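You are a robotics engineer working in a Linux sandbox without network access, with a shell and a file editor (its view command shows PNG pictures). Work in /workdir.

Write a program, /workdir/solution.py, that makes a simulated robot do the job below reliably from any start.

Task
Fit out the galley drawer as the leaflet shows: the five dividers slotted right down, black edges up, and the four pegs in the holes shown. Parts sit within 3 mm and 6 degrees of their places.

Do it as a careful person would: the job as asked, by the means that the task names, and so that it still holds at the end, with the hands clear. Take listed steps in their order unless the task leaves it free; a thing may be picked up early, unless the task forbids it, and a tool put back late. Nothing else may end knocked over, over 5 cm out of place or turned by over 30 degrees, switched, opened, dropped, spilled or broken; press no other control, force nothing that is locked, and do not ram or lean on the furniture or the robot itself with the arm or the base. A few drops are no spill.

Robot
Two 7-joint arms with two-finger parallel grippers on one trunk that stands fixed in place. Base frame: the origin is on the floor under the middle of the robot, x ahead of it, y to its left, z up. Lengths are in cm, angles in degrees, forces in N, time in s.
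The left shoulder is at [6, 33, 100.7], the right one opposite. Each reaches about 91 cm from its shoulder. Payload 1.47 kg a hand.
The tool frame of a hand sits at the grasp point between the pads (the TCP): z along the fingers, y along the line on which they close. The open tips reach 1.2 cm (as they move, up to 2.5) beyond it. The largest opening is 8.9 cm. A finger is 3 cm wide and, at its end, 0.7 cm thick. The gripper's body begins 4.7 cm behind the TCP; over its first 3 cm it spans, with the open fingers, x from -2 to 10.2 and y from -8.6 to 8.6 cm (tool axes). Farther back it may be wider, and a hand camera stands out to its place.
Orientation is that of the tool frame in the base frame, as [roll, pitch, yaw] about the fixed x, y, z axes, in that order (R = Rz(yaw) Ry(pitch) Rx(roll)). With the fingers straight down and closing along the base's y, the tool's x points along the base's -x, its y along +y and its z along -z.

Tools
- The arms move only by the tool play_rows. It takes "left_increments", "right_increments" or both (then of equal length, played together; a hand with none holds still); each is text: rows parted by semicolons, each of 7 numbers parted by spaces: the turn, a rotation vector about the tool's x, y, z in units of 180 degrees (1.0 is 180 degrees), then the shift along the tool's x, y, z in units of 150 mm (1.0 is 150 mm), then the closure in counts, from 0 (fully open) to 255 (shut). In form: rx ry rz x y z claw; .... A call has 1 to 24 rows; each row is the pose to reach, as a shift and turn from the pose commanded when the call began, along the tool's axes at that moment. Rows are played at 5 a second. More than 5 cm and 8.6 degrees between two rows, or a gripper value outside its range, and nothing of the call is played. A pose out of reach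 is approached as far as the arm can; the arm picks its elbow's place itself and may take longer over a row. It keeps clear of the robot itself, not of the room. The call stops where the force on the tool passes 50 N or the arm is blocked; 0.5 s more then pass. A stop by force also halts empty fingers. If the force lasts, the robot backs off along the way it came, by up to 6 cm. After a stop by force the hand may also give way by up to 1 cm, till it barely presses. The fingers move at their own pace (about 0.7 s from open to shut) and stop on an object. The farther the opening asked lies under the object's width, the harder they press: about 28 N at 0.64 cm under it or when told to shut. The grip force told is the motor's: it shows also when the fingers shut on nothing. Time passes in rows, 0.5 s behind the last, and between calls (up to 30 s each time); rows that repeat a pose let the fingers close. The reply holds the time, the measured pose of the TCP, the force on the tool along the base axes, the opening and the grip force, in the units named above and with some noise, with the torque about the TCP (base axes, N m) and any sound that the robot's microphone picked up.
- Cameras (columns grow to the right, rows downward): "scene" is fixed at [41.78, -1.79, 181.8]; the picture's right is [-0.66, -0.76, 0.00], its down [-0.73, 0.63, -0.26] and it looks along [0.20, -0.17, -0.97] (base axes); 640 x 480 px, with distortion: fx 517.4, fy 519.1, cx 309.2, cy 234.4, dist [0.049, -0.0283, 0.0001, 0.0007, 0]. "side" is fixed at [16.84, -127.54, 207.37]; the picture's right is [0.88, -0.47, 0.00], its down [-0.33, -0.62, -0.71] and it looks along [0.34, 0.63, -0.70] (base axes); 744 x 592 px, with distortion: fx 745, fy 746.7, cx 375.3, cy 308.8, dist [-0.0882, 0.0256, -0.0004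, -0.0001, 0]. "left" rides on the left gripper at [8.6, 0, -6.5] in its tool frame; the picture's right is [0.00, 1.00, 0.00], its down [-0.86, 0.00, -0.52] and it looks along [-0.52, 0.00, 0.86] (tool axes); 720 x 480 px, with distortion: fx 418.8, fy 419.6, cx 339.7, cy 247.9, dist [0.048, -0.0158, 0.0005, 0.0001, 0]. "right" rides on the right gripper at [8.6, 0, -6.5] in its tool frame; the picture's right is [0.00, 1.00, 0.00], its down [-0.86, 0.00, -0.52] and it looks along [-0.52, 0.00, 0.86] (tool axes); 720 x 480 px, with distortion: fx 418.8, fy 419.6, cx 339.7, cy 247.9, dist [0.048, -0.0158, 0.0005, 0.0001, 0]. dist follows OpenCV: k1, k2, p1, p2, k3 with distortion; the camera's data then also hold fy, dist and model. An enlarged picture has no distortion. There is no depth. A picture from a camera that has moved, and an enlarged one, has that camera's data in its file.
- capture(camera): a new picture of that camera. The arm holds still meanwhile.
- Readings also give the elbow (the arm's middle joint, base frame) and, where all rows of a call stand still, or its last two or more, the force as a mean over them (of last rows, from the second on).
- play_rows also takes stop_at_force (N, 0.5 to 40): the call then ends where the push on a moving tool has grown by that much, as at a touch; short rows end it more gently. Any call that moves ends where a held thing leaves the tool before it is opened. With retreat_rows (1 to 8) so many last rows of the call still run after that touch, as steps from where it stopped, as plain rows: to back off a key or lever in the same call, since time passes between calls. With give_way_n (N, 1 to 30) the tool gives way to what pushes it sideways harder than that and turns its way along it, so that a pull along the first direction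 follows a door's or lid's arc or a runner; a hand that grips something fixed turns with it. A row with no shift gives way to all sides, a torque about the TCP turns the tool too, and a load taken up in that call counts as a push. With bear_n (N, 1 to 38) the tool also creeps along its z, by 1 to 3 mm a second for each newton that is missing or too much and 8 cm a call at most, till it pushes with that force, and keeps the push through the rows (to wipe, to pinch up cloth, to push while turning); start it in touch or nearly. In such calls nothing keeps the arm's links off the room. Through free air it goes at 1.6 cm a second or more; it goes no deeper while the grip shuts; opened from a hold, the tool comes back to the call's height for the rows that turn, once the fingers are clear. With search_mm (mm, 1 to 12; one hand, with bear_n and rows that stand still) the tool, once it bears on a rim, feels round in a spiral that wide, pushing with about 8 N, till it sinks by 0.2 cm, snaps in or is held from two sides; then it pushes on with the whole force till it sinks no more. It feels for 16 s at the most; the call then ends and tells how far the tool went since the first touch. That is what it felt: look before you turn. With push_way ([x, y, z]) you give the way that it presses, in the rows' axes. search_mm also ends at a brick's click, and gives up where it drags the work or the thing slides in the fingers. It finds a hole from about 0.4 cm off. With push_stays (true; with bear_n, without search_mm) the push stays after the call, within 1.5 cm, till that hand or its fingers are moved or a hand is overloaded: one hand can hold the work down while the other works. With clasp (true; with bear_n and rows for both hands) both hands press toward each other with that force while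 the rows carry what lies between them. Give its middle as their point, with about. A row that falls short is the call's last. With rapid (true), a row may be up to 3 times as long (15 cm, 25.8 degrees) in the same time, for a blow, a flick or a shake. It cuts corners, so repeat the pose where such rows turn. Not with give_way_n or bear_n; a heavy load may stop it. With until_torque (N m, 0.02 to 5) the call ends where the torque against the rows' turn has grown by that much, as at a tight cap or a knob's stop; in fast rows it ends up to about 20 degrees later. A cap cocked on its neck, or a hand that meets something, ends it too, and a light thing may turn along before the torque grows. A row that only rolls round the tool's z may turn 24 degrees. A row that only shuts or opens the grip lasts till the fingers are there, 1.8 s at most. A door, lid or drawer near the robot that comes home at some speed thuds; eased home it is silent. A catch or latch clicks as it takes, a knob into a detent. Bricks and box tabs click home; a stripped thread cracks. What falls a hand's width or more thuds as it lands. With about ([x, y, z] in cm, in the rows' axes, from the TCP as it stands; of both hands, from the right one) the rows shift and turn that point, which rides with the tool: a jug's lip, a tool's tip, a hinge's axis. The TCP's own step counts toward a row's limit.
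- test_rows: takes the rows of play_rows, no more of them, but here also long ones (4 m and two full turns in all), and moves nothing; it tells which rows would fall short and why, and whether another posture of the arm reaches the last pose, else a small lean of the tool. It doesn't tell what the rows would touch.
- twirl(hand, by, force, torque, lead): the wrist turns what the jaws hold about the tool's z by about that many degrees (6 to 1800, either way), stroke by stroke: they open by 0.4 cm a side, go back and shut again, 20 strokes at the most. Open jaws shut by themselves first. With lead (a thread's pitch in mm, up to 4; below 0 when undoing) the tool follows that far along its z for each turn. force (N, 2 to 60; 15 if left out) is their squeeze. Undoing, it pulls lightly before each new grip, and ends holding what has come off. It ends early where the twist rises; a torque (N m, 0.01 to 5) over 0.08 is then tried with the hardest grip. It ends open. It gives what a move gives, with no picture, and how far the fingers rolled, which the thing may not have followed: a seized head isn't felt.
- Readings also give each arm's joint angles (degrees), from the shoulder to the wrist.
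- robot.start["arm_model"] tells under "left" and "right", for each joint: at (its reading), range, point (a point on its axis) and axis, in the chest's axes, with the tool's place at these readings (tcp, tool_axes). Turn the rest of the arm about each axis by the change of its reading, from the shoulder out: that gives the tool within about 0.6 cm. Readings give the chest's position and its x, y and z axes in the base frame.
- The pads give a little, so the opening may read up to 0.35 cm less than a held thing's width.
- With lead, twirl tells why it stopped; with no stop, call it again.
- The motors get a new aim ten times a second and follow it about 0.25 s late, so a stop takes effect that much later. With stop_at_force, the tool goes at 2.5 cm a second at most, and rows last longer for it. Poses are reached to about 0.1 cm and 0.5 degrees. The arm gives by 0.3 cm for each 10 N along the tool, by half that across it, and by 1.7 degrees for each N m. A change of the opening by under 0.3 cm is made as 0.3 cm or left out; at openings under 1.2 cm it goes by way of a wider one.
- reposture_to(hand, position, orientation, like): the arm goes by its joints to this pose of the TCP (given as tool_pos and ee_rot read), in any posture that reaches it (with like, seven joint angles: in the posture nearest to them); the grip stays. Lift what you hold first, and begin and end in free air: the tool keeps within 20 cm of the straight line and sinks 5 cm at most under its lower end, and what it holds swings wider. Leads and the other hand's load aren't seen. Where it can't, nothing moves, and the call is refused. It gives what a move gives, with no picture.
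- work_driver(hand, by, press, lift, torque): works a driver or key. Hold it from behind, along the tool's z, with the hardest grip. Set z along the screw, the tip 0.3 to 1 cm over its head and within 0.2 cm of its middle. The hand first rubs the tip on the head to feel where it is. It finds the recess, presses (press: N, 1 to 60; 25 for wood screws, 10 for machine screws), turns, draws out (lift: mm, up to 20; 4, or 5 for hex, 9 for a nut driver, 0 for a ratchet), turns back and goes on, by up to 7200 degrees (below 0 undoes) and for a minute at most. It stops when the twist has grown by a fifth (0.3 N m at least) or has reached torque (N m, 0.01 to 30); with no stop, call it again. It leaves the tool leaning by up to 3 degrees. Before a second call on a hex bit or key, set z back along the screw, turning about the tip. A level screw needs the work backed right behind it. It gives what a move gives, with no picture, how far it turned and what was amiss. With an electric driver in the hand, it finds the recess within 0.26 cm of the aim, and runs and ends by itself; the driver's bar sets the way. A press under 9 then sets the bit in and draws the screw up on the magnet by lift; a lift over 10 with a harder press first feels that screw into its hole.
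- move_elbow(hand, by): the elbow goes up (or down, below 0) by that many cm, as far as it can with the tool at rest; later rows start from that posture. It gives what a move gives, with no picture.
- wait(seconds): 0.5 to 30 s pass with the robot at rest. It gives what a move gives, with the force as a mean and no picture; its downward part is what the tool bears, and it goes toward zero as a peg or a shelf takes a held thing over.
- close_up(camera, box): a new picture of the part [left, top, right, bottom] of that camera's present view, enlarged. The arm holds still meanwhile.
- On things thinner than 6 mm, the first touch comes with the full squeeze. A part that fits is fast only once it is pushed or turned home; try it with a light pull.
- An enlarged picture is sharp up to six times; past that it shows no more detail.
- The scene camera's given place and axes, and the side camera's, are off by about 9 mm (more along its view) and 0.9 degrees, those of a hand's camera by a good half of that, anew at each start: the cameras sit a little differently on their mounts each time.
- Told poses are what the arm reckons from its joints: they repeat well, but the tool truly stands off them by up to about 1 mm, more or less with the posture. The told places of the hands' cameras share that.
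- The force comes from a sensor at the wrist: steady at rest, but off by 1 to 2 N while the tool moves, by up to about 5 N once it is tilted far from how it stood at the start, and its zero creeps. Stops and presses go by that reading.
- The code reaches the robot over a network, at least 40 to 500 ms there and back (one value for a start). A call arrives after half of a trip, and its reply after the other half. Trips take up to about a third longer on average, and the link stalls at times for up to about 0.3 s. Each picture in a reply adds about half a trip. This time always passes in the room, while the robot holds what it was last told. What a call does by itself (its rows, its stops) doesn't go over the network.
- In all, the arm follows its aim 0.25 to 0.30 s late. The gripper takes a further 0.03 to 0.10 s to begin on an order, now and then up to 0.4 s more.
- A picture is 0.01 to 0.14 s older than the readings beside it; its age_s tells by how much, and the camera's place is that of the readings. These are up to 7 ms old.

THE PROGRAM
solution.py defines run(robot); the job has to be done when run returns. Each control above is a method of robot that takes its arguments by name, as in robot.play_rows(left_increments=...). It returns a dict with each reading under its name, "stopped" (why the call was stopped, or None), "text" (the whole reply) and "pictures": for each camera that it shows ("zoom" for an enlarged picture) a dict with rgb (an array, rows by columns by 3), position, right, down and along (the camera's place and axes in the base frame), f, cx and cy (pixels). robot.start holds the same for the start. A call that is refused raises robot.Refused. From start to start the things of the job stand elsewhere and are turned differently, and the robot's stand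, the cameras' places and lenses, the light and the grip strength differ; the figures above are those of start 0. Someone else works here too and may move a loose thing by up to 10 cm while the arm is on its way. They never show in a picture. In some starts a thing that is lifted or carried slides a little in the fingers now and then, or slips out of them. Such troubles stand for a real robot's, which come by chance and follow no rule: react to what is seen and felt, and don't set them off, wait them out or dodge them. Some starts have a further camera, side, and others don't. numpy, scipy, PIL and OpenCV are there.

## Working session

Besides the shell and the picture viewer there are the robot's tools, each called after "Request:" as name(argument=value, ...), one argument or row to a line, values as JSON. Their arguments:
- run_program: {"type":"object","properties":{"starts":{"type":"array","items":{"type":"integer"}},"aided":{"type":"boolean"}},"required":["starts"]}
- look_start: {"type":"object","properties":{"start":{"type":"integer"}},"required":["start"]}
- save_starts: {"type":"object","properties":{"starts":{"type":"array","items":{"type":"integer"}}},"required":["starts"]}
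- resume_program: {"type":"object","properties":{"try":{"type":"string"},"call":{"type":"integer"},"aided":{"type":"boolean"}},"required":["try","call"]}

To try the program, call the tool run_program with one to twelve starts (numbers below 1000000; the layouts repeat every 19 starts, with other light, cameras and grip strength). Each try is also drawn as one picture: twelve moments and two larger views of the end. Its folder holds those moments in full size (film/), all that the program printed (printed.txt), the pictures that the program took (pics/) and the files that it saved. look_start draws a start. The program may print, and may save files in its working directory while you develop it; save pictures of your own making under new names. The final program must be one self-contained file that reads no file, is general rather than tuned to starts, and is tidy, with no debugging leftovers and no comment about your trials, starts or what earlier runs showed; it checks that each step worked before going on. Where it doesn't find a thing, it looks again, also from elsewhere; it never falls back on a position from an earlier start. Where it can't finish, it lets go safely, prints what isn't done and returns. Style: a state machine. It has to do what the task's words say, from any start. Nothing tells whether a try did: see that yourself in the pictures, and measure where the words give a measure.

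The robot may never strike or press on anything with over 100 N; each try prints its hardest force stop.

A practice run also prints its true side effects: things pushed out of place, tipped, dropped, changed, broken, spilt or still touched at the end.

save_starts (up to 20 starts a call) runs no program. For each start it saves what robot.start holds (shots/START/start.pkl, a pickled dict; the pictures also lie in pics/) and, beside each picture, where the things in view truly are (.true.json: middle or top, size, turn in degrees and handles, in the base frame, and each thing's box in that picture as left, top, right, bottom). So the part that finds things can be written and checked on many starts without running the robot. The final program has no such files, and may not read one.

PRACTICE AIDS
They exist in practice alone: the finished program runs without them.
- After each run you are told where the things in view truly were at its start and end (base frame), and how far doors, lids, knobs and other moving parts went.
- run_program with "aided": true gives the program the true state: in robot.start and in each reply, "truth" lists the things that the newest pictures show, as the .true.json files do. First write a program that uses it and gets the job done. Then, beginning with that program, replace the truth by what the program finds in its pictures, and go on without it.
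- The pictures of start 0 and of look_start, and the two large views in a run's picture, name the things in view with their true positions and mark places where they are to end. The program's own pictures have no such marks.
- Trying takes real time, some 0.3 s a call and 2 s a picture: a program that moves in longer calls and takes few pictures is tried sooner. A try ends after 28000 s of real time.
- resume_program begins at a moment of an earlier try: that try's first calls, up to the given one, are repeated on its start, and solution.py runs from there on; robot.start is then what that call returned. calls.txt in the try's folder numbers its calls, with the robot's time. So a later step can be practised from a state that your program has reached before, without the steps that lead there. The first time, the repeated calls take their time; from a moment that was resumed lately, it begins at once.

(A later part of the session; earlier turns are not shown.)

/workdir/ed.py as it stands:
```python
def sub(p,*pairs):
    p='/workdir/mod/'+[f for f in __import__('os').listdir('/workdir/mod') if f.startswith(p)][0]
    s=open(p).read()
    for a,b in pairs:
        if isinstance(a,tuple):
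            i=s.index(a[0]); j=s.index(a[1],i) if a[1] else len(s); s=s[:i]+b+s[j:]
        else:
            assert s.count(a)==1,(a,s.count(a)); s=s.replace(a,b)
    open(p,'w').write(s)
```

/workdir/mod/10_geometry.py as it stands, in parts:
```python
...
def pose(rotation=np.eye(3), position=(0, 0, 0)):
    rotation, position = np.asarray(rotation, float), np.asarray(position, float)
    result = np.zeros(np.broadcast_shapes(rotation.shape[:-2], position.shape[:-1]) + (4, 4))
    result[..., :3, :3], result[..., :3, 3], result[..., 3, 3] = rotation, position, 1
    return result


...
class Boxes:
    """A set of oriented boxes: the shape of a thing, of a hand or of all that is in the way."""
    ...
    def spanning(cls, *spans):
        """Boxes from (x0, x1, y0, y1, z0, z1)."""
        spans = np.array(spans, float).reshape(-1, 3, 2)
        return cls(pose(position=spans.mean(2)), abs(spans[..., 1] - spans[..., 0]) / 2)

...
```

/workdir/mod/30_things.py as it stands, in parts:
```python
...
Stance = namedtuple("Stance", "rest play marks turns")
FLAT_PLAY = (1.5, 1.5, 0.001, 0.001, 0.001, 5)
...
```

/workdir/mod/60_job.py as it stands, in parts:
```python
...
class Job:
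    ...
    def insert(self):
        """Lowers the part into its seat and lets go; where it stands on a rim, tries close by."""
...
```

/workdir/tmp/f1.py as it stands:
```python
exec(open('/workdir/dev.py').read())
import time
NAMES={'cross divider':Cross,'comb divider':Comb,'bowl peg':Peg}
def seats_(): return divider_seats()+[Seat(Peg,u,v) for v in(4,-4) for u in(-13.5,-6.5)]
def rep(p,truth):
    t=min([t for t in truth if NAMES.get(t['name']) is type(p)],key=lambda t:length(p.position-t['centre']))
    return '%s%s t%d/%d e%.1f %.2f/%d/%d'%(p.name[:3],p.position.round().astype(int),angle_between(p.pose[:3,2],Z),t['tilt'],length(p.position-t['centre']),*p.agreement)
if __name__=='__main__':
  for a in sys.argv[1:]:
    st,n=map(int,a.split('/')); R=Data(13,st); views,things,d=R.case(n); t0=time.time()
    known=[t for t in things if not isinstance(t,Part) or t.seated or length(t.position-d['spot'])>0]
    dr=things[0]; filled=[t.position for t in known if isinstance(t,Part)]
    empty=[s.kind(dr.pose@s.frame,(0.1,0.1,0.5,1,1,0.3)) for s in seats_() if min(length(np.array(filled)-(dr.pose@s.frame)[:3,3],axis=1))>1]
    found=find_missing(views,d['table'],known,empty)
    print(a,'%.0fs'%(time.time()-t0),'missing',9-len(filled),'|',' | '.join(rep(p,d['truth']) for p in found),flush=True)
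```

View /workdir/tmp/a.png

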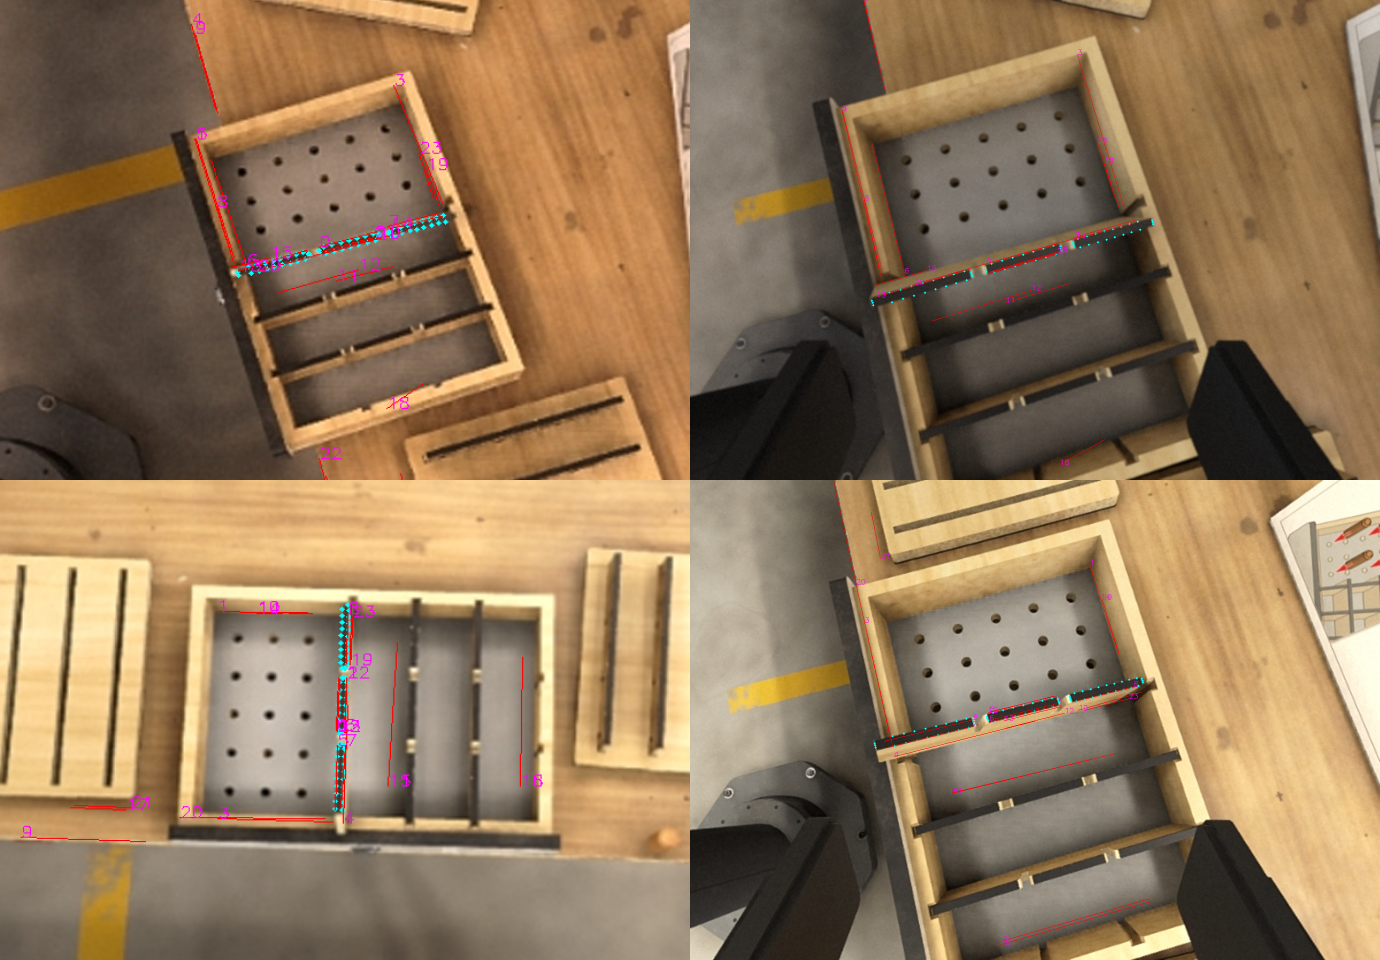

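```bash
cd /workdir && cat > tmp/e1.py <<'EOF'
import sys; sys.path.insert(0,'/workdir')
from ed import sub
sub('30',
(('    shape = Boxes.spanning((-17.2, 17.2, -12, 12, 0, FLOOR)','    stances = [Stance(pose(), FLAT_PLAY,\n'),'''    shape = Boxes.spanning((-17.2, 17.2, -12, 12, 0, FLOOR), (-17.2, 17.2, 10.8, 12, FLOOR, RIM),
                           (-17.2, 17.2, -12, -10.8, FLOOR, RIM), (16, 17.2, -12, 12, FLOOR, RIM),
                           (-17.2, -16, -12, 12, FLOOR, RIM), (-18, 18, -13.5, -12, 0, 7.8),
                           (-2, 2, -14.2, -13.5, 2, 6))
'''))
EOF
python tmp/e1.py; (python tmp/f1.py 1/2 2/2 4/2 6/2 7/2 1/0 4/0 > tmp/o1 2>&1 &  python tmp/f1.py 10/2 11/2 13/2 14/2 2/0 10/0 > tmp/o2 2>&1; wait); cat tmp/o1 tmp/o2
```

```text
1/2 74s missing 3 | peg[69 24 78] t0/0 e0.1 0.91/440/10 | com[61  4 82] t16/17 e0.1 0.84/397/10 | peg[64 -2 78] t25/54 e0.5 0.78/61/4
2/2 35s missing 3 | cro[65 12 78] t0/0 e0.3 0.80/501/10 | peg[70 23 78] t0/0 e0.1 0.94/525/10 | peg[75 32 75] t89/90 e0.3 0.63/311/8
4/2 73s missing 3 | peg[65 18 78] t0/0 e0.1 0.95/496/10 | peg[64 10 77] t89/90 e0.0 0.77/497/10
6/2 25s missing 3 | peg[68 20 77] t89/90 e0.2 0.87/536/8 | peg[64 24 77] t90/90 e0.1 0.84/513/8 | peg[ 72 -21  77] t96/90 e0.9 0.74/70/2
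7/2 68s missing 3 | peg[ 90 -46  75] t89/90 e0.1 0.76/455/8 | peg[64 24 79] t22/22 e0.2 0.91/70/2
1/0 38s missing 1 | com[61  4 82] t14/14 e0.1 0.89/612/10
4/0 38s missing 1 | com[ 71 -15  76] t117/123 e0.2 0.77/465/10
10/2 59s missing 3 | peg[53 -1 78] t0/0 e0.0 0.91/364/8 | com[ 72 -33  78] t4/4 e0.1 0.98/496/9 | peg[ 63 -18  85] t0/0 e0.1 0.66/173/7
11/2 35s missing 3 | cro[71 28 77] t0/0 e0.1 0.92/471/10 | peg[70  9 78] t0/0 e0.0 0.80/445/10 | peg[70  9 86] t179/0 e0.7 0.74/260/9
13/2 25s missing 4 | peg[61 11 79] t0/0 e0.2 0.90/514/10 | peg[69 15 77] t90/90 e0.2 0.75/428/8 | peg[ 60 -41  78] t0/0 e0.2 0.80/107/2 | peg[ 58 -36  77] t6/0 e0.1 0.93/89/2
14/2 35s missing 3 | peg[65 13 77] t90/90 e0.1 0.88/672/10 | peg[70 11 77] t90/90 e0.2 0.78/595/10 | cro[65  0 79] t84/90 e0.3 0.70/482/10
2/0 7s missing 1 | cro[65 12 79] t1/0 e0.4 0.84/545/10
10/0 8s missing 1 | com[ 72 -33  77] t0/4 e0.6 0.70/302/7
```

```bash
cd /workdir && wc -l mod/* && cat mod/10_geometry.py && cat mod/20_arm.py
```

```text
   156 mod/10_geometry.py
   239 mod/20_arm.py
   295 mod/30_things.py
   449 mod/40_vision.py
   363 mod/50_planner.py
   477 mod/60_job.py
    75 mod/90_debug.py
  2054 total
"""Fit out the galley drawer: three cross dividers, two comb dividers, then four pegs.

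Things are found by scanning pictures for their patterns, and measured by fitting their edges.
The drawer serves to calibrate the cameras. A planner chooses hands and grasps, with a handover
where no single grasp serves both ends. The job itself is the state machine in class Job.

Lengths are in cm, angles in degrees, forces in N. Poses are 4 x 4 matrices in the base frame.
"""
from collections import namedtuple
from functools import cache
from itertools import islice, permutations, product

import cv2
import numpy as np
from scipy.ndimage import gaussian_filter1d, map_coordinates
from scipy.spatial.transform import Rotation

HANDS = ("left", "right")
OTHER = {"left": "right", "right": "left"}
SIDE = {"left": 1, "right": -1}
X, Y, Z = np.eye(3)
inverse = np.linalg.inv
length = np.linalg.norm


class Setback(Exception):
    """A step did not work; the state machine looks again and tries anew."""


# ------------------------------------------------------------------------------------ geometry

def unit(v):
    return v / np.maximum(length(v, axis=-1, keepdims=True), 1e-12)


def dot(a, b):
    return (a * b).sum(-1)


def times(matrix, v):
    return (matrix @ np.asarray(v)[..., None])[..., 0]


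def transposed(matrix):
    return np.swapaxes(matrix, -1, -2)


def spin(axis, angle):
    """Rotation matrices about unit axes; axes and angles broadcast."""
    angle = np.radians(angle)[..., None, None]
    skew = np.cross(np.eye(3), np.asarray(axis, float)[..., None, :])
    return np.eye(3) + np.sin(angle) * skew + (1 - np.cos(angle)) * (skew @ skew)


def angle_about(axis, a, b):
    """The turn about `axis` that brings a towards b."""
    return np.degrees(np.arctan2(dot(axis, np.cross(a, b)),
                                 dot(a, b) - dot(a, axis) * dot(b, axis)))


def angle_between(a, b):
    return np.degrees(np.arccos(np.clip(dot(unit(a), unit(b)), -1, 1)))


def pose(rotation=np.eye(3), position=(0, 0, 0)):
    rotation, position = np.asarray(rotation, float), np.asarray(position, float)
    result = np.zeros(np.broadcast_shapes(rotation.shape[:-2], position.shape[:-1]) + (4, 4))
    result[..., :3, :3], result[..., :3, 3], result[..., 3, 3] = rotation, position, 1
    return result


def apply(frame, points):
    """Points of a frame in that frame's parent; for a stack of frames, one set for each."""
    origin = frame[:, None, :3, 3] if frame.ndim > 2 else frame[:3, 3]
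    return np.asarray(points, float) @ transposed(frame[..., :3, :3]) + origin


def shifted(frame, by):
    return pose(position=by) @ frame


def twist(x):
    """The pose for a shift (x[:3]) and a rotation vector (x[3:]), or a stack of them."""
    return pose(spin(unit(x[..., 3:]), length(x[..., 3:], axis=-1)), x[..., :3])


def untwist(frame):
    return np.r_[frame[:3, 3], Rotation.from_matrix(frame[:3, :3]).as_rotvec(degrees=True)]


def frame_along(axis, beside=Z):
    """Axes whose z is `axis` and whose x is as near to `beside` as can be."""
    z = unit(np.asarray(axis, float))
    y = unit(np.cross(z, beside + np.array([1e-4, 0, 2e-4])))
    return np.stack([np.cross(y, z), y, z], -1)


class Boxes:
    """A set of oriented boxes: the shape of a thing, of a hand or of all that is in the way."""

    def __init__(self, frames=np.zeros((0, 4, 4)), halves=np.zeros((0, 3))):
        self.frames, self.halves = frames, halves

    @classmethod
    def spanning(cls, *spans):
        """Boxes from (x0, x1, y0, y1, z0, z1)."""
        spans = np.array(spans, float).reshape(-1, 3, 2)
        return cls(pose(position=spans.mean(2)), abs(spans[..., 1] - spans[..., 0]) / 2)

    def __add__(self, other):
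        return Boxes(np.concatenate([self.frames, other.frames]),
                     np.concatenate([self.halves, other.halves]))

    def at(self, frame):
        return Boxes(frame @ self.frames, self.halves)

    def corners(self):
        local = np.array(list(product((-1, 1), repeat=3))) * self.halves[:, None]
        return local @ transposed(self.frames[:, :3, :3]) + self.frames[:, None, :3, 3]

    def edge_points(self, count):
        ends = self.corners()[:, [(k, k | bit) for k in range(8) for bit in (1, 2, 4) if not k & bit]]
        return np.linspace(ends[:, :, 0], ends[:, :, 1], count).reshape(-1, 3)

    def gaps(self, others, poses=np.eye(4)[None], enough=3.0):
        """For each pose of these boxes their least gap to `others`, counted up to `enough`."""
        least = np.full(len(poses), enough)
        into = inverse(others.frames)
        for first in range(0, len(poses), 500):
            frames = poses[first:first + 500, None] @ self.frames
            middles = np.tensordot(frames[..., 3], into[:, :3], (2, 2))
            apart = length(np.maximum(abs(middles) - others.halves, 0), axis=-1)
            p, i, j = np.nonzero(apart < length(self.halves, axis=1)[:, None] + enough)
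            mine = transposed((into[j] @ frames[p, i])[:, :3, :3])
            crossed = np.cross(mine[:, :, None], np.eye(3)).reshape(-1, 9, 3)
            axes = np.concatenate([mine, np.broadcast_to(np.eye(3), mine.shape), unit(crossed)], 1)
            split = (abs(times(axes, middles[p, i, j])) - times(abs(axes), others.halves[j])
                     - times(abs(axes @ transposed(mine)), self.halves[i]))
            split[length(axes, axis=2) < 0.5] = -np.inf
            np.minimum.at(least, first + p, split.max(1))
        return least

    def gap(self, others, enough=3.0):
        return self.gaps(others, enough=enough)[0]

    def hide(self, eye, points, shrink=0.04):
        """Which of the points lie behind a box as seen from `eye`."""
        into = inverse(self.frames)
        start = points @ transposed(into[:, :3, :3]) + into[:, None, :3, 3]
        way = times(into, np.r_[eye, 1])[:, None, :3] - start + 1e-9
        halves = self.halves[:, None] - shrink
        a, b = (-halves - start) / way, (halves - start) / way
        enter, leave = np.minimum(a, b).max(2), np.maximum(a, b).min(2)
        return ((enter < leave) & (leave > 0) & (leave < 1)).any(0)


# ---------------------------------------------------------------------------------------- robot

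FULL_OPENING = 8.88
CAMERA_MOUNT = pose(spin(Z, 90) @ spin(X, -31.15), (8.63, 0, -6.46))


def tip_depth(opening):
    """How far the fingertips reach beyond the TCP."""
    return 5.5 * np.sqrt(1 - ((opening / 2 - 0.9) / 5.5) ** 2) - 2.99


def hand_shape(width, play=0.0):
    """The gripper, its camera and the flange in the tool frame, as it opens by `play`."""
    tip, back = tip_depth(width), tip_depth(width + play)
    inner, outer = width / 2, (width + play) / 2
    spans = [(-2.5, 2.5, -4.6, 4.6, -7.7, -4.7), (-5.6, 4.4, -5.3, 5.3, -12.5, -7.7),
             (-4, 4, -5.1, 5.1, -18, -12.5), (-6.9, 4.4, -5.5, 5.5, -28, -18),
             (6.2, 10.4, -2, 2, -10.5, -4.7), (3, 8, -1, 1, -16, -9)]
    for s in (-1, 1):
        spans += [(-1.5, 1.5, s * inner, s * (outer + 0.8), back - 1.5, tip),
                  (-1.5, 1.5, s * inner, s * (outer + 1.5), back - 3.4, tip - 1.5),
                  (-1.6, 1.6, s * inner, s * (outer + 3.2), back - 7, tip - 3.4),
                  (-1.6, 1.6, s * inner, s * max(6.4, outer + 4.2), -9.5, tip - 6.2)]
    return Boxes.spanning(*spans)


def tool_axes(heading, tilt, roll=0):
    """Fingers leaning by `tilt` from straight down towards `heading`; with no roll, camera on top."""
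    return spin(Z, heading) @ spin(Y, -np.asarray(tilt)) @ spin(X, 180) @ spin(Z, roll)


class Arm:
    """Kinematics of one arm, as screws about its joint axes at zero angles."""

    EASY = np.array([20, 10, 0, 110, 0, 60, 20.0])
    STRAIN = 1 / np.array([90, 120, 70, np.inf, 90, 90, 130])

    def __init__(self, start, hand):
        model = start["arm_model"][hand]
        frame = pose(np.array(start["chest axes"]).T, start["chest position"])
        self.range = np.array(model["range"])
        self.axes, self.points = [], []
        for angle, point, axis in zip(model["at"], model["point"], model["axis"]):
            point, axis = apply(frame, point), unit(frame[:3, :3] @ axis)
            self.axes.append(axis)
            self.points.append(point)
            back = spin(axis, -angle)
            frame = pose(back, point - back @ point) @ frame
        axes = Rotation.from_matrix(np.array(model["tool_axes"]).T).as_matrix()
        self.home = frame @ pose(axes, model["tcp"])
        self.shoulder, self.elbow, self.wrist = (self.points[i] for i in (0, 3, 4))
        self.span = length(self.elbow - self.shoulder) + length(self.wrist - self.elbow)
        self.wrist_in_tool = apply(inverse(self.home), self.wrist)

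    def links(self, joints):
        frames = [np.eye(4)]
        for axis, point, angle in zip(self.axes, self.points, np.asarray(joints, float).T):
            turn = spin(axis, angle)
            frames.append(frames[-1] @ pose(turn, point - turn @ point))
        return frames[1:]

    def tool(self, joints):
        return self.links(joints)[-1] @ self.home

    def shape(self, joints):
        """Upper arm, forearm and wrist."""
        links = self.links(joints)
        elbow, wrist = apply(links[2], self.elbow), apply(links[4], self.wrist)
        flange = apply(links[6] @ self.home, self.wrist_in_tool * Z)
        shape = Boxes()
        for a, b, link, half in ((self.shoulder, elbow, 3, (9, 7, 6)),
                                 (elbow, wrist, 5, (9, 6.5, 5)), (wrist, flange, 5, (6, 5, 4.5))):
            frame = pose(frame_along(b - a, links[link][:3, :3] @ self.axes[link]), (a + b) / 2)
            shape += Boxes(frame[None], np.array([half + length(b - a) / 2 * Z]))
        return shape

    def slack(self, tools):
        """How far the arm could still stretch at these tool poses; below 0 is out of reach."""
        axis = tools[..., :3, 2]
        way = self.shoulder - tools[..., :3, 3] - self.wrist_in_tool[2] * axis
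        across = length(np.cross(way, axis), axis=-1) - length(self.wrist_in_tool[:2])
        return self.span - np.hypot(dot(way, axis), across)

    def postures(self, tool, near=None):
        """Joint angles that reach a tool pose, by a sweep of the last joint; the easiest first."""
        axes, shoulder, elbow = self.axes, self.shoulder, self.elbow
        motion = tool @ inverse(self.home)
        q7 = np.arange(-170, 171.0, 2)
        undo = spin(axes[6], -q7)
        wrist = apply(motion, self.points[6] + undo @ (self.wrist - self.points[6])) - shoulder
        upper, fore = shoulder - elbow, self.wrist - elbow
        bend = (dot(upper, upper) + dot(fore, fore) - dot(wrist, wrist)) / (
            2 * length(upper) * length(fore))
        q7, undo, wrist, bend = (v[abs(bend) < 1] for v in (q7, undo, wrist, bend))
        link6 = motion[:3, :3] @ undo
        q4 = (angle_about(axes[3], fore, upper) - np.degrees(np.arccos(bend))) % 360
        turn4 = spin(axes[3], q4)
        bent, line = turn4 @ fore - upper, unit(wrist)
        aim = spin(unit(np.cross(bent, line)), angle_between(bent, line))
        axis5, axis6 = aim @ turn4 @ axes[4], link6 @ axes[5]
        along = dot(axis5, line) * dot(axis6, line)
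        a, b = dot(axis5, axis6) - along, dot(np.cross(line, axis5), axis6)
        cosine = -along / np.maximum(np.hypot(a, b), 1e-9)
        found = []
        for swing, lift in product((1, -1), repeat=2):
            swivel = np.arctan2(b, a) + swing * np.arccos(np.clip(cosine, -1, 1))
            link3 = spin(line, np.degrees(swivel)) @ aim
            rest = transposed(link3 @ turn4) @ link6
            q5 = angle_about(axes[4], axes[5], rest @ axes[5])
            q6 = -angle_about(axes[5], axes[4], transposed(rest) @ axes[4])
            q2 = lift * angle_between(link3 @ axes[2], axes[2])
            turn2 = spin(axes[1], q2)
            q1 = angle_about(axes[0], turn2 @ axes[2], link3 @ axes[2])
            rest = transposed(spin(axes[0], q1) @ turn2) @ link3
            q3 = angle_about(axes[2], axes[1], rest @ axes[1])
            found.append(np.stack([q1, q2, q3, q4, q5, q6, q7], 1)[abs(cosine) < 1])
        found = np.concatenate(found)
        room = np.minimum(found - self.range[:, 0], self.range[:, 1] - found)
        cost = (((found - self.EASY) * self.STRAIN) ** 2).sum(1) + np.exp(-room / 8).sum(1) * 3
        if near is not None:
            cost += (((found - near) / 120) ** 2).sum(1)
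        order = np.argsort(cost)
        return found[order[room[order].min(1) > 6]]


class Hand:
    """An arm with its gripper, as last read, and the part that it holds."""

    def __init__(self, name, start):
        self.name, self.arm = name, Arm(start, name)
        self.claw = 0
        self.part = self.hold = None
        self.read(start)

    def read(self, reply):
        angles, position, joints, self.opening, force = (
            reply[f"{self.name}_{key}"]
            for key in ("ee_rot", "tool_pos", "joint angles", "grip_width", "ft_force"))
        self.tool = pose(Rotation.from_euler("xyz", angles, degrees=True).as_matrix(), position)
        self.joints, self.force = np.array(joints), np.array(force)
        if self.part:
            self.part.pose = self.tool @ self.hold

    def take(self, part):
        """Notes where in the fingers the part is."""
        self.part, self.hold = part, inverse(self.tool) @ part.pose

    def shape(self):
        """The hand and what it holds, in the tool frame."""
        return hand_shape(self.opening) + (self.part.shape.at(self.hold) if self.part else Boxes())

    def boxes(self):
        return self.arm.shape(self.joints) + hand_shape(self.opening).at(self.tool)


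class Rig:
    """The robot's controls."""

    def __init__(self, robot):
        self.robot = robot
        self.hands = {name: Hand(name, robot.start) for name in HANDS}
        self.cameras = {name: Camera(name) for name in {*robot.start["pictures"], *HANDS}}
        self.fixed = {name: View(self.cameras[name], picture, Boxes())
                      for name, picture in sorted(robot.start["pictures"].items())
                      if name not in HANDS}

    def command(self, control, **arguments):
        reply = getattr(self.robot, control)(**arguments)
        for hand in self.hands.values():
            hand.read(reply)
        for hand in self.hands.values():
            if hand.part and hand.opening < 0.3:
                name, hand.part = hand.part.name, None
                raise Setback(f"the {name} has slipped from the fingers")
        return reply

    def settle(self):
        self.command("wait", seconds=0.5)

    def look(self, camera, points=None):
        """A new view; with `points` a fixed camera's picture is enlarged around them."""
        shape = sum((hand.boxes() for hand in self.hands.values()), Boxes())
        if points is None:
            picture = self.robot.capture(camera=camera)["pictures"][camera]
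        else:
            whole = self.fixed[camera]
            pixels = whole.project(points)
            low = np.clip(pixels.min(0) - 15, 0, whole.size - 100)
            high = np.clip(pixels.max(0) + 15, low + 100, whole.size)
            box = [int(value) for value in (*low, *high)]
            picture = self.robot.close_up(camera=camera, box=box)["pictures"]["zoom"]
        return View(self.cameras[camera], picture, shape)

    def play(self, hand, steps, **options):
        """Plays twists from the present pose as rows; tells whether all were played."""
        text = ";".join(" ".join(f"{value:.6f}" for value in np.r_[step[3:] / 180, step[:3] / 15])
                        + f" {hand.claw}" for step in steps)
        return not self.command("play_rows", **{f"{hand.name}_increments": text}, **options)["stopped"]

    def grip(self, hand, opening):
        hand.claw = int(round(255 * (1 - np.clip(opening / FULL_OPENING, 0, 1))))
        self.play(hand, [np.zeros(6)])

    def slide(self, hand, goal, step=1.5, touch=None):
        """Moves straight to a pose, `step` cm a row; tells whether nothing stopped it."""
        way = untwist(inverse(hand.tool) @ goal)
        if length(way[3:]) < 0.2:
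            way[3:] = 0
        count = int(max(length(way[:3]) / step, length(way[3:]) / (3 * step))) + 1
        poses = [twist(way * k / count) for k in range(count + 1)]
        options = {"stop_at_force": touch} if touch else {}
        return all(self.play(hand, [untwist(inverse(poses[k]) @ p) for p in poses[k + 1:k + 25]],
                             **options) for k in range(0, count, 24))

    def repose(self, hand, joints):
        """Moves the joints straight to a posture, in short legs; tells whether the tool got there."""
        path = hand.arm.tool(np.linspace(hand.joints, joints, 9))[:, :3, 3]
        swing, middle = abs(joints - hand.joints).max(), (hand.joints + joints) / 2
        if (swing > 75 or length(path - np.linspace(path[0], path[-1], 9), axis=1).max() > 12
                or path[:, 2].min() < path[[0, -1], 2].min() - 3):
            return self.repose_by(hand, middle, joints)
        tool = hand.arm.tool(joints)
        angles = Rotation.from_matrix(tool[:3, :3]).as_euler("xyz", degrees=True)
        try:
            self.command("reposture_to", hand=hand.name, position=tool[:3, 3].tolist(),
                         orientation=angles.tolist(), like=joints.tolist())
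        except self.robot.Refused:
            if swing > 20:
                return self.repose_by(hand, middle, joints)
            self.slide(hand, tool, 1.0, touch=15)
        miss = untwist(inverse(tool) @ hand.tool)
        return length(miss[:3]) < 1 and length(miss[3:]) < 3

    def repose_by(self, hand, *route):
        """Goes through postures; gives up where the arm strays from them."""
        return (all(self.repose(hand, joints) and abs(joints - hand.joints).max() < 10
                    for joints in route[:-1]) and self.repose(hand, route[-1]))
```

```bash
cd /workdir && cat mod/30_things.py
```

```text
# --------------------------------------------------------------------------------------- things

# Edge samples in a thing's frame. `rise` points to the side on which `channel` is higher.
Edges = namedtuple("Edges", "point along rise channel")
# A way to rest on the table: the pose over a spot of it, the tolerances of that pose, and the
# marks (x, y, z, cue, weight) by which a scan knows it, tried at these turns about the vertical.
Stance = namedtuple("Stance", "rest play marks turns")
FLAT_PLAY = (1.5, 1.5, 0.001, 0.001, 0.001, 5)


def line(a, b, rise, channel, spacing=0.8):
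    a, b = np.array(a, float), np.array(b, float)
    count = max(3, round(length(b - a) / spacing))
    return [(a + (b - a) * (k + 0.5) / count, unit(b - a), rise, channel) for k in range(count)]


def ring(count):
    return spin(Z, np.arange(count) * 360 / count) @ X


def outline(span, eye, channel):
    """The silhouette of a box whose surroundings are higher in `channel`."""
    bounds, samples = np.reshape(span, (3, 2)), []
    for (i, j), (m, n) in product(((0, 1), (1, 2), (2, 0)), product((0, 1), repeat=2)):
        normals = np.eye(3)[[i, j]] * [[2 * m - 1], [2 * n - 1]]
        ends = bounds.T.copy()
        ends[:, i], ends[:, j] = bounds[i, m], bounds[j, n]
        middle, reach = ends.mean(0), (ends[1] - ends[0]) / 2
        if np.prod(normals @ (eye - middle)) < 0 and length(reach) > 0.2:
            reach *= 1 - 0.08 / length(reach)
            samples += line(middle - reach, middle + reach, normals.sum(0), channel)
    return samples


def marks(xs, ys, zs, cue, weight):
    """A grid of marks that share `weight`."""
    grid = list(product(xs, ys, zs))
    return [(*point, cue, weight / len(grid)) for point in grid]


class Thing:
    name = "thing"
    shape = Boxes()
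    stances = ()
    alike = pose()[None]
    hides_own_edges = False

    def __init__(self, frame, play=None):
        self.pose, self.play = frame, play or self.stances[0].play
        self.agreement = None

    @property
    def position(self):
        return self.pose[:3, 3]

    def boxes(self):
        return self.shape.at(self.pose)

    def look_alikes(self):
        """Its pose, and those that a scan cannot tell from it."""
        return [self.pose]

    def screens(self, things):
        """The boxes that may hide its edges."""
        return joined({*things, self} - (set() if self.hides_own_edges else {self}))

    def freedom(self, play=None):
        """How it may stand off its supposed pose: a level pivot, and tolerances of a twist there."""
        along = self.pose[:3, 0 if abs(self.pose[2, 0]) < 0.7 else 2]
        return pose(spin(Z, angle_about(Z, X, along)), self.position), np.array(play or self.play)


def joined(things):
    return sum((thing.boxes() for thing in things), Boxes())


class Drawer(Thing):
    """Origin on the table under the box; x towards the divider end, y towards the back."""

    name = "drawer"
    hides_own_edges = True
    INNER, OUTER, FLOOR, RIM = (16, 10.8), (17.2, 12), 1.6, 6.8
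    HOLES = tuple(product((-13.5, -10, -6.5), (-8, -4, 0, 4, 8)))
    CROSS_GROOVES, COMB_GROOVES = (-2, 4, 10), (-3.6, 3.6)
    shape = Boxes.spanning((-17.2, 17.2, -12, 12, 0, FLOOR), (-17.2, 17.2, 10.8, 12, FLOOR, RIM),
                           (-17.2, 17.2, -12, -10.8, FLOOR, RIM), (16, 17.2, -12, 12, FLOOR, RIM),
                           (-17.2, -16, -12, 12, FLOOR, RIM), (-18, 18, -13.5, -12, 0, 7.8),
                           (-2, 2, -14.2, -13.5, 2, 6))
    stances = [Stance(pose(), FLAT_PLAY,
                      marks((-13.5, -10, -6.5), (-8, -4, 0, 4, 8), [FLOOR], "dark", 0.5)
                      + marks(range(-15, 16, 5), [-12.75], [7.8], "dark", 0.2)
                      + marks((-14.8, -4, 5, 14.5), (-9.4, 2, 9.4), [FLOOR], "pale", 0.4)
                      + marks(range(-15, 16, 6), (-11.4, 11.4), [RIM], "pale", -0.3)
                      + marks((-16.6, 16.6), (-8, 0, 8), [RIM], "pale", -0.2),
                      np.arange(0, 360, 2.5))]

    def edges(self, eye):
        (a, b), (outer_a, outer_b), floor, rim = self.INNER, self.OUTER, self.FLOOR, self.RIM
        samples = [((*hole, floor) + 0.5 * way, np.cross(Z, way), way, "blue")
                   for hole in self.HOLES for way in ring(8)]
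        samples += line((1 - a, outer_b, rim), (a - 1, outer_b, rim), -Y, "red", 1.2)
        for s in (-1, 1):
            samples += line((1 - a, s * b, floor), (a - 1, s * b, floor), s * Y + Z, "warm", 1.2)
            samples += line((s * a, 1 - b, floor), (s * a, b - 1, floor), s * X + Z, "warm", 1.2)
            if s * eye[1] < b - 2:
                samples += line((1 - a, s * b, rim), (a - 1, s * b, rim), s * Y, "red", 1.2)
            if s * eye[0] < a - 2:
                samples += line((s * a, 1 - b, rim), (s * a, b - 1, rim), s * X, "red", 1.2)
            samples += line((s * outer_a, -b, rim), (s * outer_a, b, rim), -s * X, "red", 1.2)
        return samples


class Leaflet(Thing):
    """Origin on the table under the middle of its lower edge; x away from the reader."""

    name = "leaflet"
    HALF_WIDTH, HEIGHT = 21, 29.7
    SHEET = pose(spin(Y, 30))
    shape = (Boxes.spanning((-0.3, 1, -21.3, 21.3, 0, 30)).at(SHEET)
             + Boxes.spanning((0, 16, -21.3, 21.3, 0, 1)))
    stances = [Stance(pose(), FLAT_PLAY, marks([0.3], range(-18, 19, 6), [0.6], "pale", 0.4)
                      + marks([-1.2], range(-18, 19, 6), [0.6], "pale", -0.4)
                      + [mark for up in (3, 8, 13) for y, weight in ((20.3, 0.2), (22.2, -0.2))
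                         for mark in marks([up * 0.577], (-y, y), [up], "pale", weight)],
                      range(0, 360, 3))]

    def edges(self, eye):
        foot, head = (apply(self.SHEET, up * Z) for up in (0, self.HEIGHT))
        side = self.HALF_WIDTH * Y
        return (line(foot - side, foot + side, -head, "warm", 1.5)
                + line(foot + side, head + side, Y, "warm", 1.5)
                + line(foot - side, head - side, -Y, "warm", 1.5))


class Board(Thing):
    """The rack in which the dividers of one kind stand, one slot for each."""

    name = "parts board"

    def __init__(self, frame, kind):
        super().__init__(frame, FLAT_PLAY)
        self.kind, half = kind, kind.HALF_LENGTH + 0.2
        slots = 5 * (np.arange(kind.COUNT) - (kind.COUNT - 1) / 2)
        self.shape = Boxes.spanning((*kind.BOARD, 0, 1.8),
                                    *((-half, half, y - 0.35, y + 0.35, 0.4, 1.8) for y in slots))


class Part(Thing):
    """A thing to be fitted; origin in its middle, z up as it sits in the drawer."""

    LOOSE_PLAY = (0.4, 0.4, 0.4, 4, 4, 4)

    def __init__(self, frame, play=None):
        super().__init__(frame, play)
        self.seat = None

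    @property
    def upright(self):
        return self.pose[2, 2] > 0.98


def divider_stances(strips, half_length):
    xs = [x for a, b in strips for x in np.linspace(a + 0.4, b - 0.4, round((b - a) / 1.4))]
    gaps = [(b + c) / 2 for (_, b), (c, _) in zip(strips, strips[1:])]
    pattern = (marks(xs, [0], [5.4], "dark", 1)
               + marks((-half_length - 1, half_length + 1), [0], [5.4], "dark", -0.2)
               + marks(xs[::2], (-1.2, 1.2), [5.4], "dark", -0.3))
    if gaps:
        pattern += marks(gaps, [0], [5.4], "dark", -0.15)
    return [Stance(pose(position=2.9 * Z), (1.5, 0.4, 0.05, 0.5, 0.1, 2), pattern, range(0, 180, 2))]


class Divider(Part):
    """x along its length, z towards the black edge."""

    THICKNESS = 0.6
    ENTRY, HOVER = 5.2, 0.8
    STRIPS = NOTCHES = NOTCH_SPAN = ()
    HALF_LENGTH = 0
    LOOSE_PLAY = (0.5, 0.3, 0.3, 4, 1.5, 1.5)

    def edges(self, eye):
        samples = [sample for a, b in self.STRIPS
                   for sample in outline((a, b, -0.32, 0.32, 2.38, 2.51), eye, "red")]
        if abs(unit(eye)[1]) > 0.25:
            face, end, foot = 0.3 * np.sign(eye[1]), self.HALF_LENGTH, -1 if self.upright else -2.4
            cuts = [(x + side, *self.NOTCH_SPAN) for x in self.NOTCHES for side in (-0.35, 0.35)]
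            for x, low, high in cuts + [(-end, foot, 2.2), (end, foot, 2.2)]:
                samples += line((x, face, max(low, foot)), (x, face, high), X, "light", 0.6)
            if not self.upright:
                samples += line((-end, face, -2.5), (end, face, -2.5), Z, "light")
        return samples


class Cross(Divider):
    name = "cross divider"
    COUNT = 3
    HALF_LENGTH = 11.25
    NOTCHES, NOTCH_SPAN = (-3.6, 3.6), (0, 2)
    BOARD = (-12.5, 12.5, -7.5, 7.5)
    STRIPS = ((-11.25, -4.17), (-3.03, 3.03), (4.17, 11.25))
    shape = Boxes.spanning((-11.25, 11.25, -0.3, 0.3, -2.5, 2.5))
    stances = divider_stances(STRIPS, HALF_LENGTH)
    alike = pose(spin(Z, [0, 180]))


class Comb(Divider):
    """The end at +x goes into the drawer's end wall."""

    name = "comb divider"
    COUNT = 2
    HALF_LENGTH = 10
    STRIPS = ((-10, 10),)
    NOTCHES, NOTCH_SPAN = (-8.38, -2.38, 3.62), (-2, 0)
    BOARD = (-11.5, 11.5, -11, 5)
    shape = Boxes.spanning((-10, 10, -0.3, 0.3, -2.5, 2.5))
    stances = divider_stances(STRIPS, HALF_LENGTH)

    def look_alikes(self):
        return [self.pose, self.pose @ pose(spin(Z, 180))]


def peg_stance(tilt, height, play):
    axis = spin(Y, tilt) @ Z
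    pattern = [(along * axis[0], aside, round(height + along * axis[2]), "orange", 0.1)
               for along, aside in product((-2.5, -1.2, 0, 1.2, 2.5), (-0.3, 0.3))]
    return Stance(pose(spin(Y, tilt), height * Z), play, pattern, range(0, 360, 10) if tilt else [0])


class Peg(Part):
    """The pin is at -z."""

    name = "peg"
    COUNT = 4
    ENTRY, HOVER = 1.0, 0.4
    THICKNESS = 2.0
    shape = Boxes.spanning((-1, 1, -1, 1, -2.5, 3.5), (-0.5, 0.5, -0.5, 0.5, -3.5, -2.5))
    alike = pose(spin(Z, np.arange(0, 360, 15)))
    stances = [peg_stance(0, 4.1, (0.8, 0.8, 0.6, 0.5, 0.5, 0.1)),
               peg_stance(90, 1, (1, 0.6, 0.03, 0.1, 0.3, 10)),
               peg_stance(90, 2.7, (1, 0.6, 0.1, 0.1, 1, 10))]
    tumbles = [peg_stance(tilt, height, (0.7, 0.7, 0.7, 6, 10, 10))
               for tilt, heights in ((0, (7, 11)), (25, (3.5, 5)), (50, (3, 4.5, 6.5)),
                                     (72, (2, 3.5, 5, 7)), (90, (4, 6, 8))) for height in heights]
    # Rims of the turned profile: radius, height, slope of the surface normal above and below.
    RIMS = ((0.73, 3.5, 90, 45), (1, 3.23, 45, 0), (1, -2.5, 0, -90), (0.5, -3.38, 0, -45),
            (0.38, -3.5, -45, -90))

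    def edges(self, eye):
        samples, heading, away = [], angle_about(Z, X, eye), max(length(eye[:2]), 1e-6)
        for radius, low, high in ((1, -2.3, 3.1), (0.5, -3.35, -2.55)):
            for s in (-1, 1) if away > 1.5 else ():
                out = spin(Z, heading + s * np.degrees(np.arccos(radius / away))) @ X
                samples += line(radius * out + low * Z, radius * out + high * Z, -out, "rust", 0.3)
        for (radius, z, *slopes), out in product(self.RIMS, ring(24)):
            point = radius * out + z * Z
            normals = [out * np.cos(s) + Z * np.sin(s) for s in np.radians(slopes)]
            if np.prod(normals @ (eye - point)) < 0:
                samples.append((point, np.cross(Z, out), -np.sum(normals, 0), "rust"))
        return [sample for sample in samples if not self.under_shoulder(sample[0], eye)]

    def look_alikes(self):
        end_for_end = pose(spin(Y, 180), Z)
        return [self.pose] + [self.pose @ end_for_end] * (not self.upright or self.play[4] > 1)

    def stood_like(self, goal):
        """The pose with the pin's tip as at `goal`, turned no more than is needed to stand upright."""
        lean = angle_between(self.pose[:3, 2], goal[:3, 2])
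        axes = self.pose[:3, :3] if lean < 1.5 else frame_along(goal[:3, 2], self.pose[:3, 0])
        return pose(axes, apply(goal, -3.5 * Z) + 3.5 * axes[:, 2])

    @staticmethod
    def under_shoulder(point, eye):
        """Whether the body covers a point of the pin, or lies behind it."""
        if point[2] > -2.52:
            return False
        return length((point + (eye - point) * (-2.5 - point[2]) / (eye[2] - point[2]))[:2]) < 1.1


class Seat:
    """A place in the drawer for a kind of part; `frame` is the part's pose in the drawer's."""

    def __init__(self, kind, x, y):
        self.kind = kind
        self.frame = pose(spin(Z, 90 * (kind is Cross)), (x, y, Drawer.FLOOR + 2.5))

    def __str__(self):
        return "{} at ({:g}, {:g}) in the drawer".format(self.kind.name, *self.frame[:2, 3])


def divider_seats():
    return ([Seat(Cross, x, 0) for x in reversed(Drawer.CROSS_GROOVES)]
            + [Seat(Comb, 6.38, y) for y in reversed(Drawer.COMB_GROOVES)])
```

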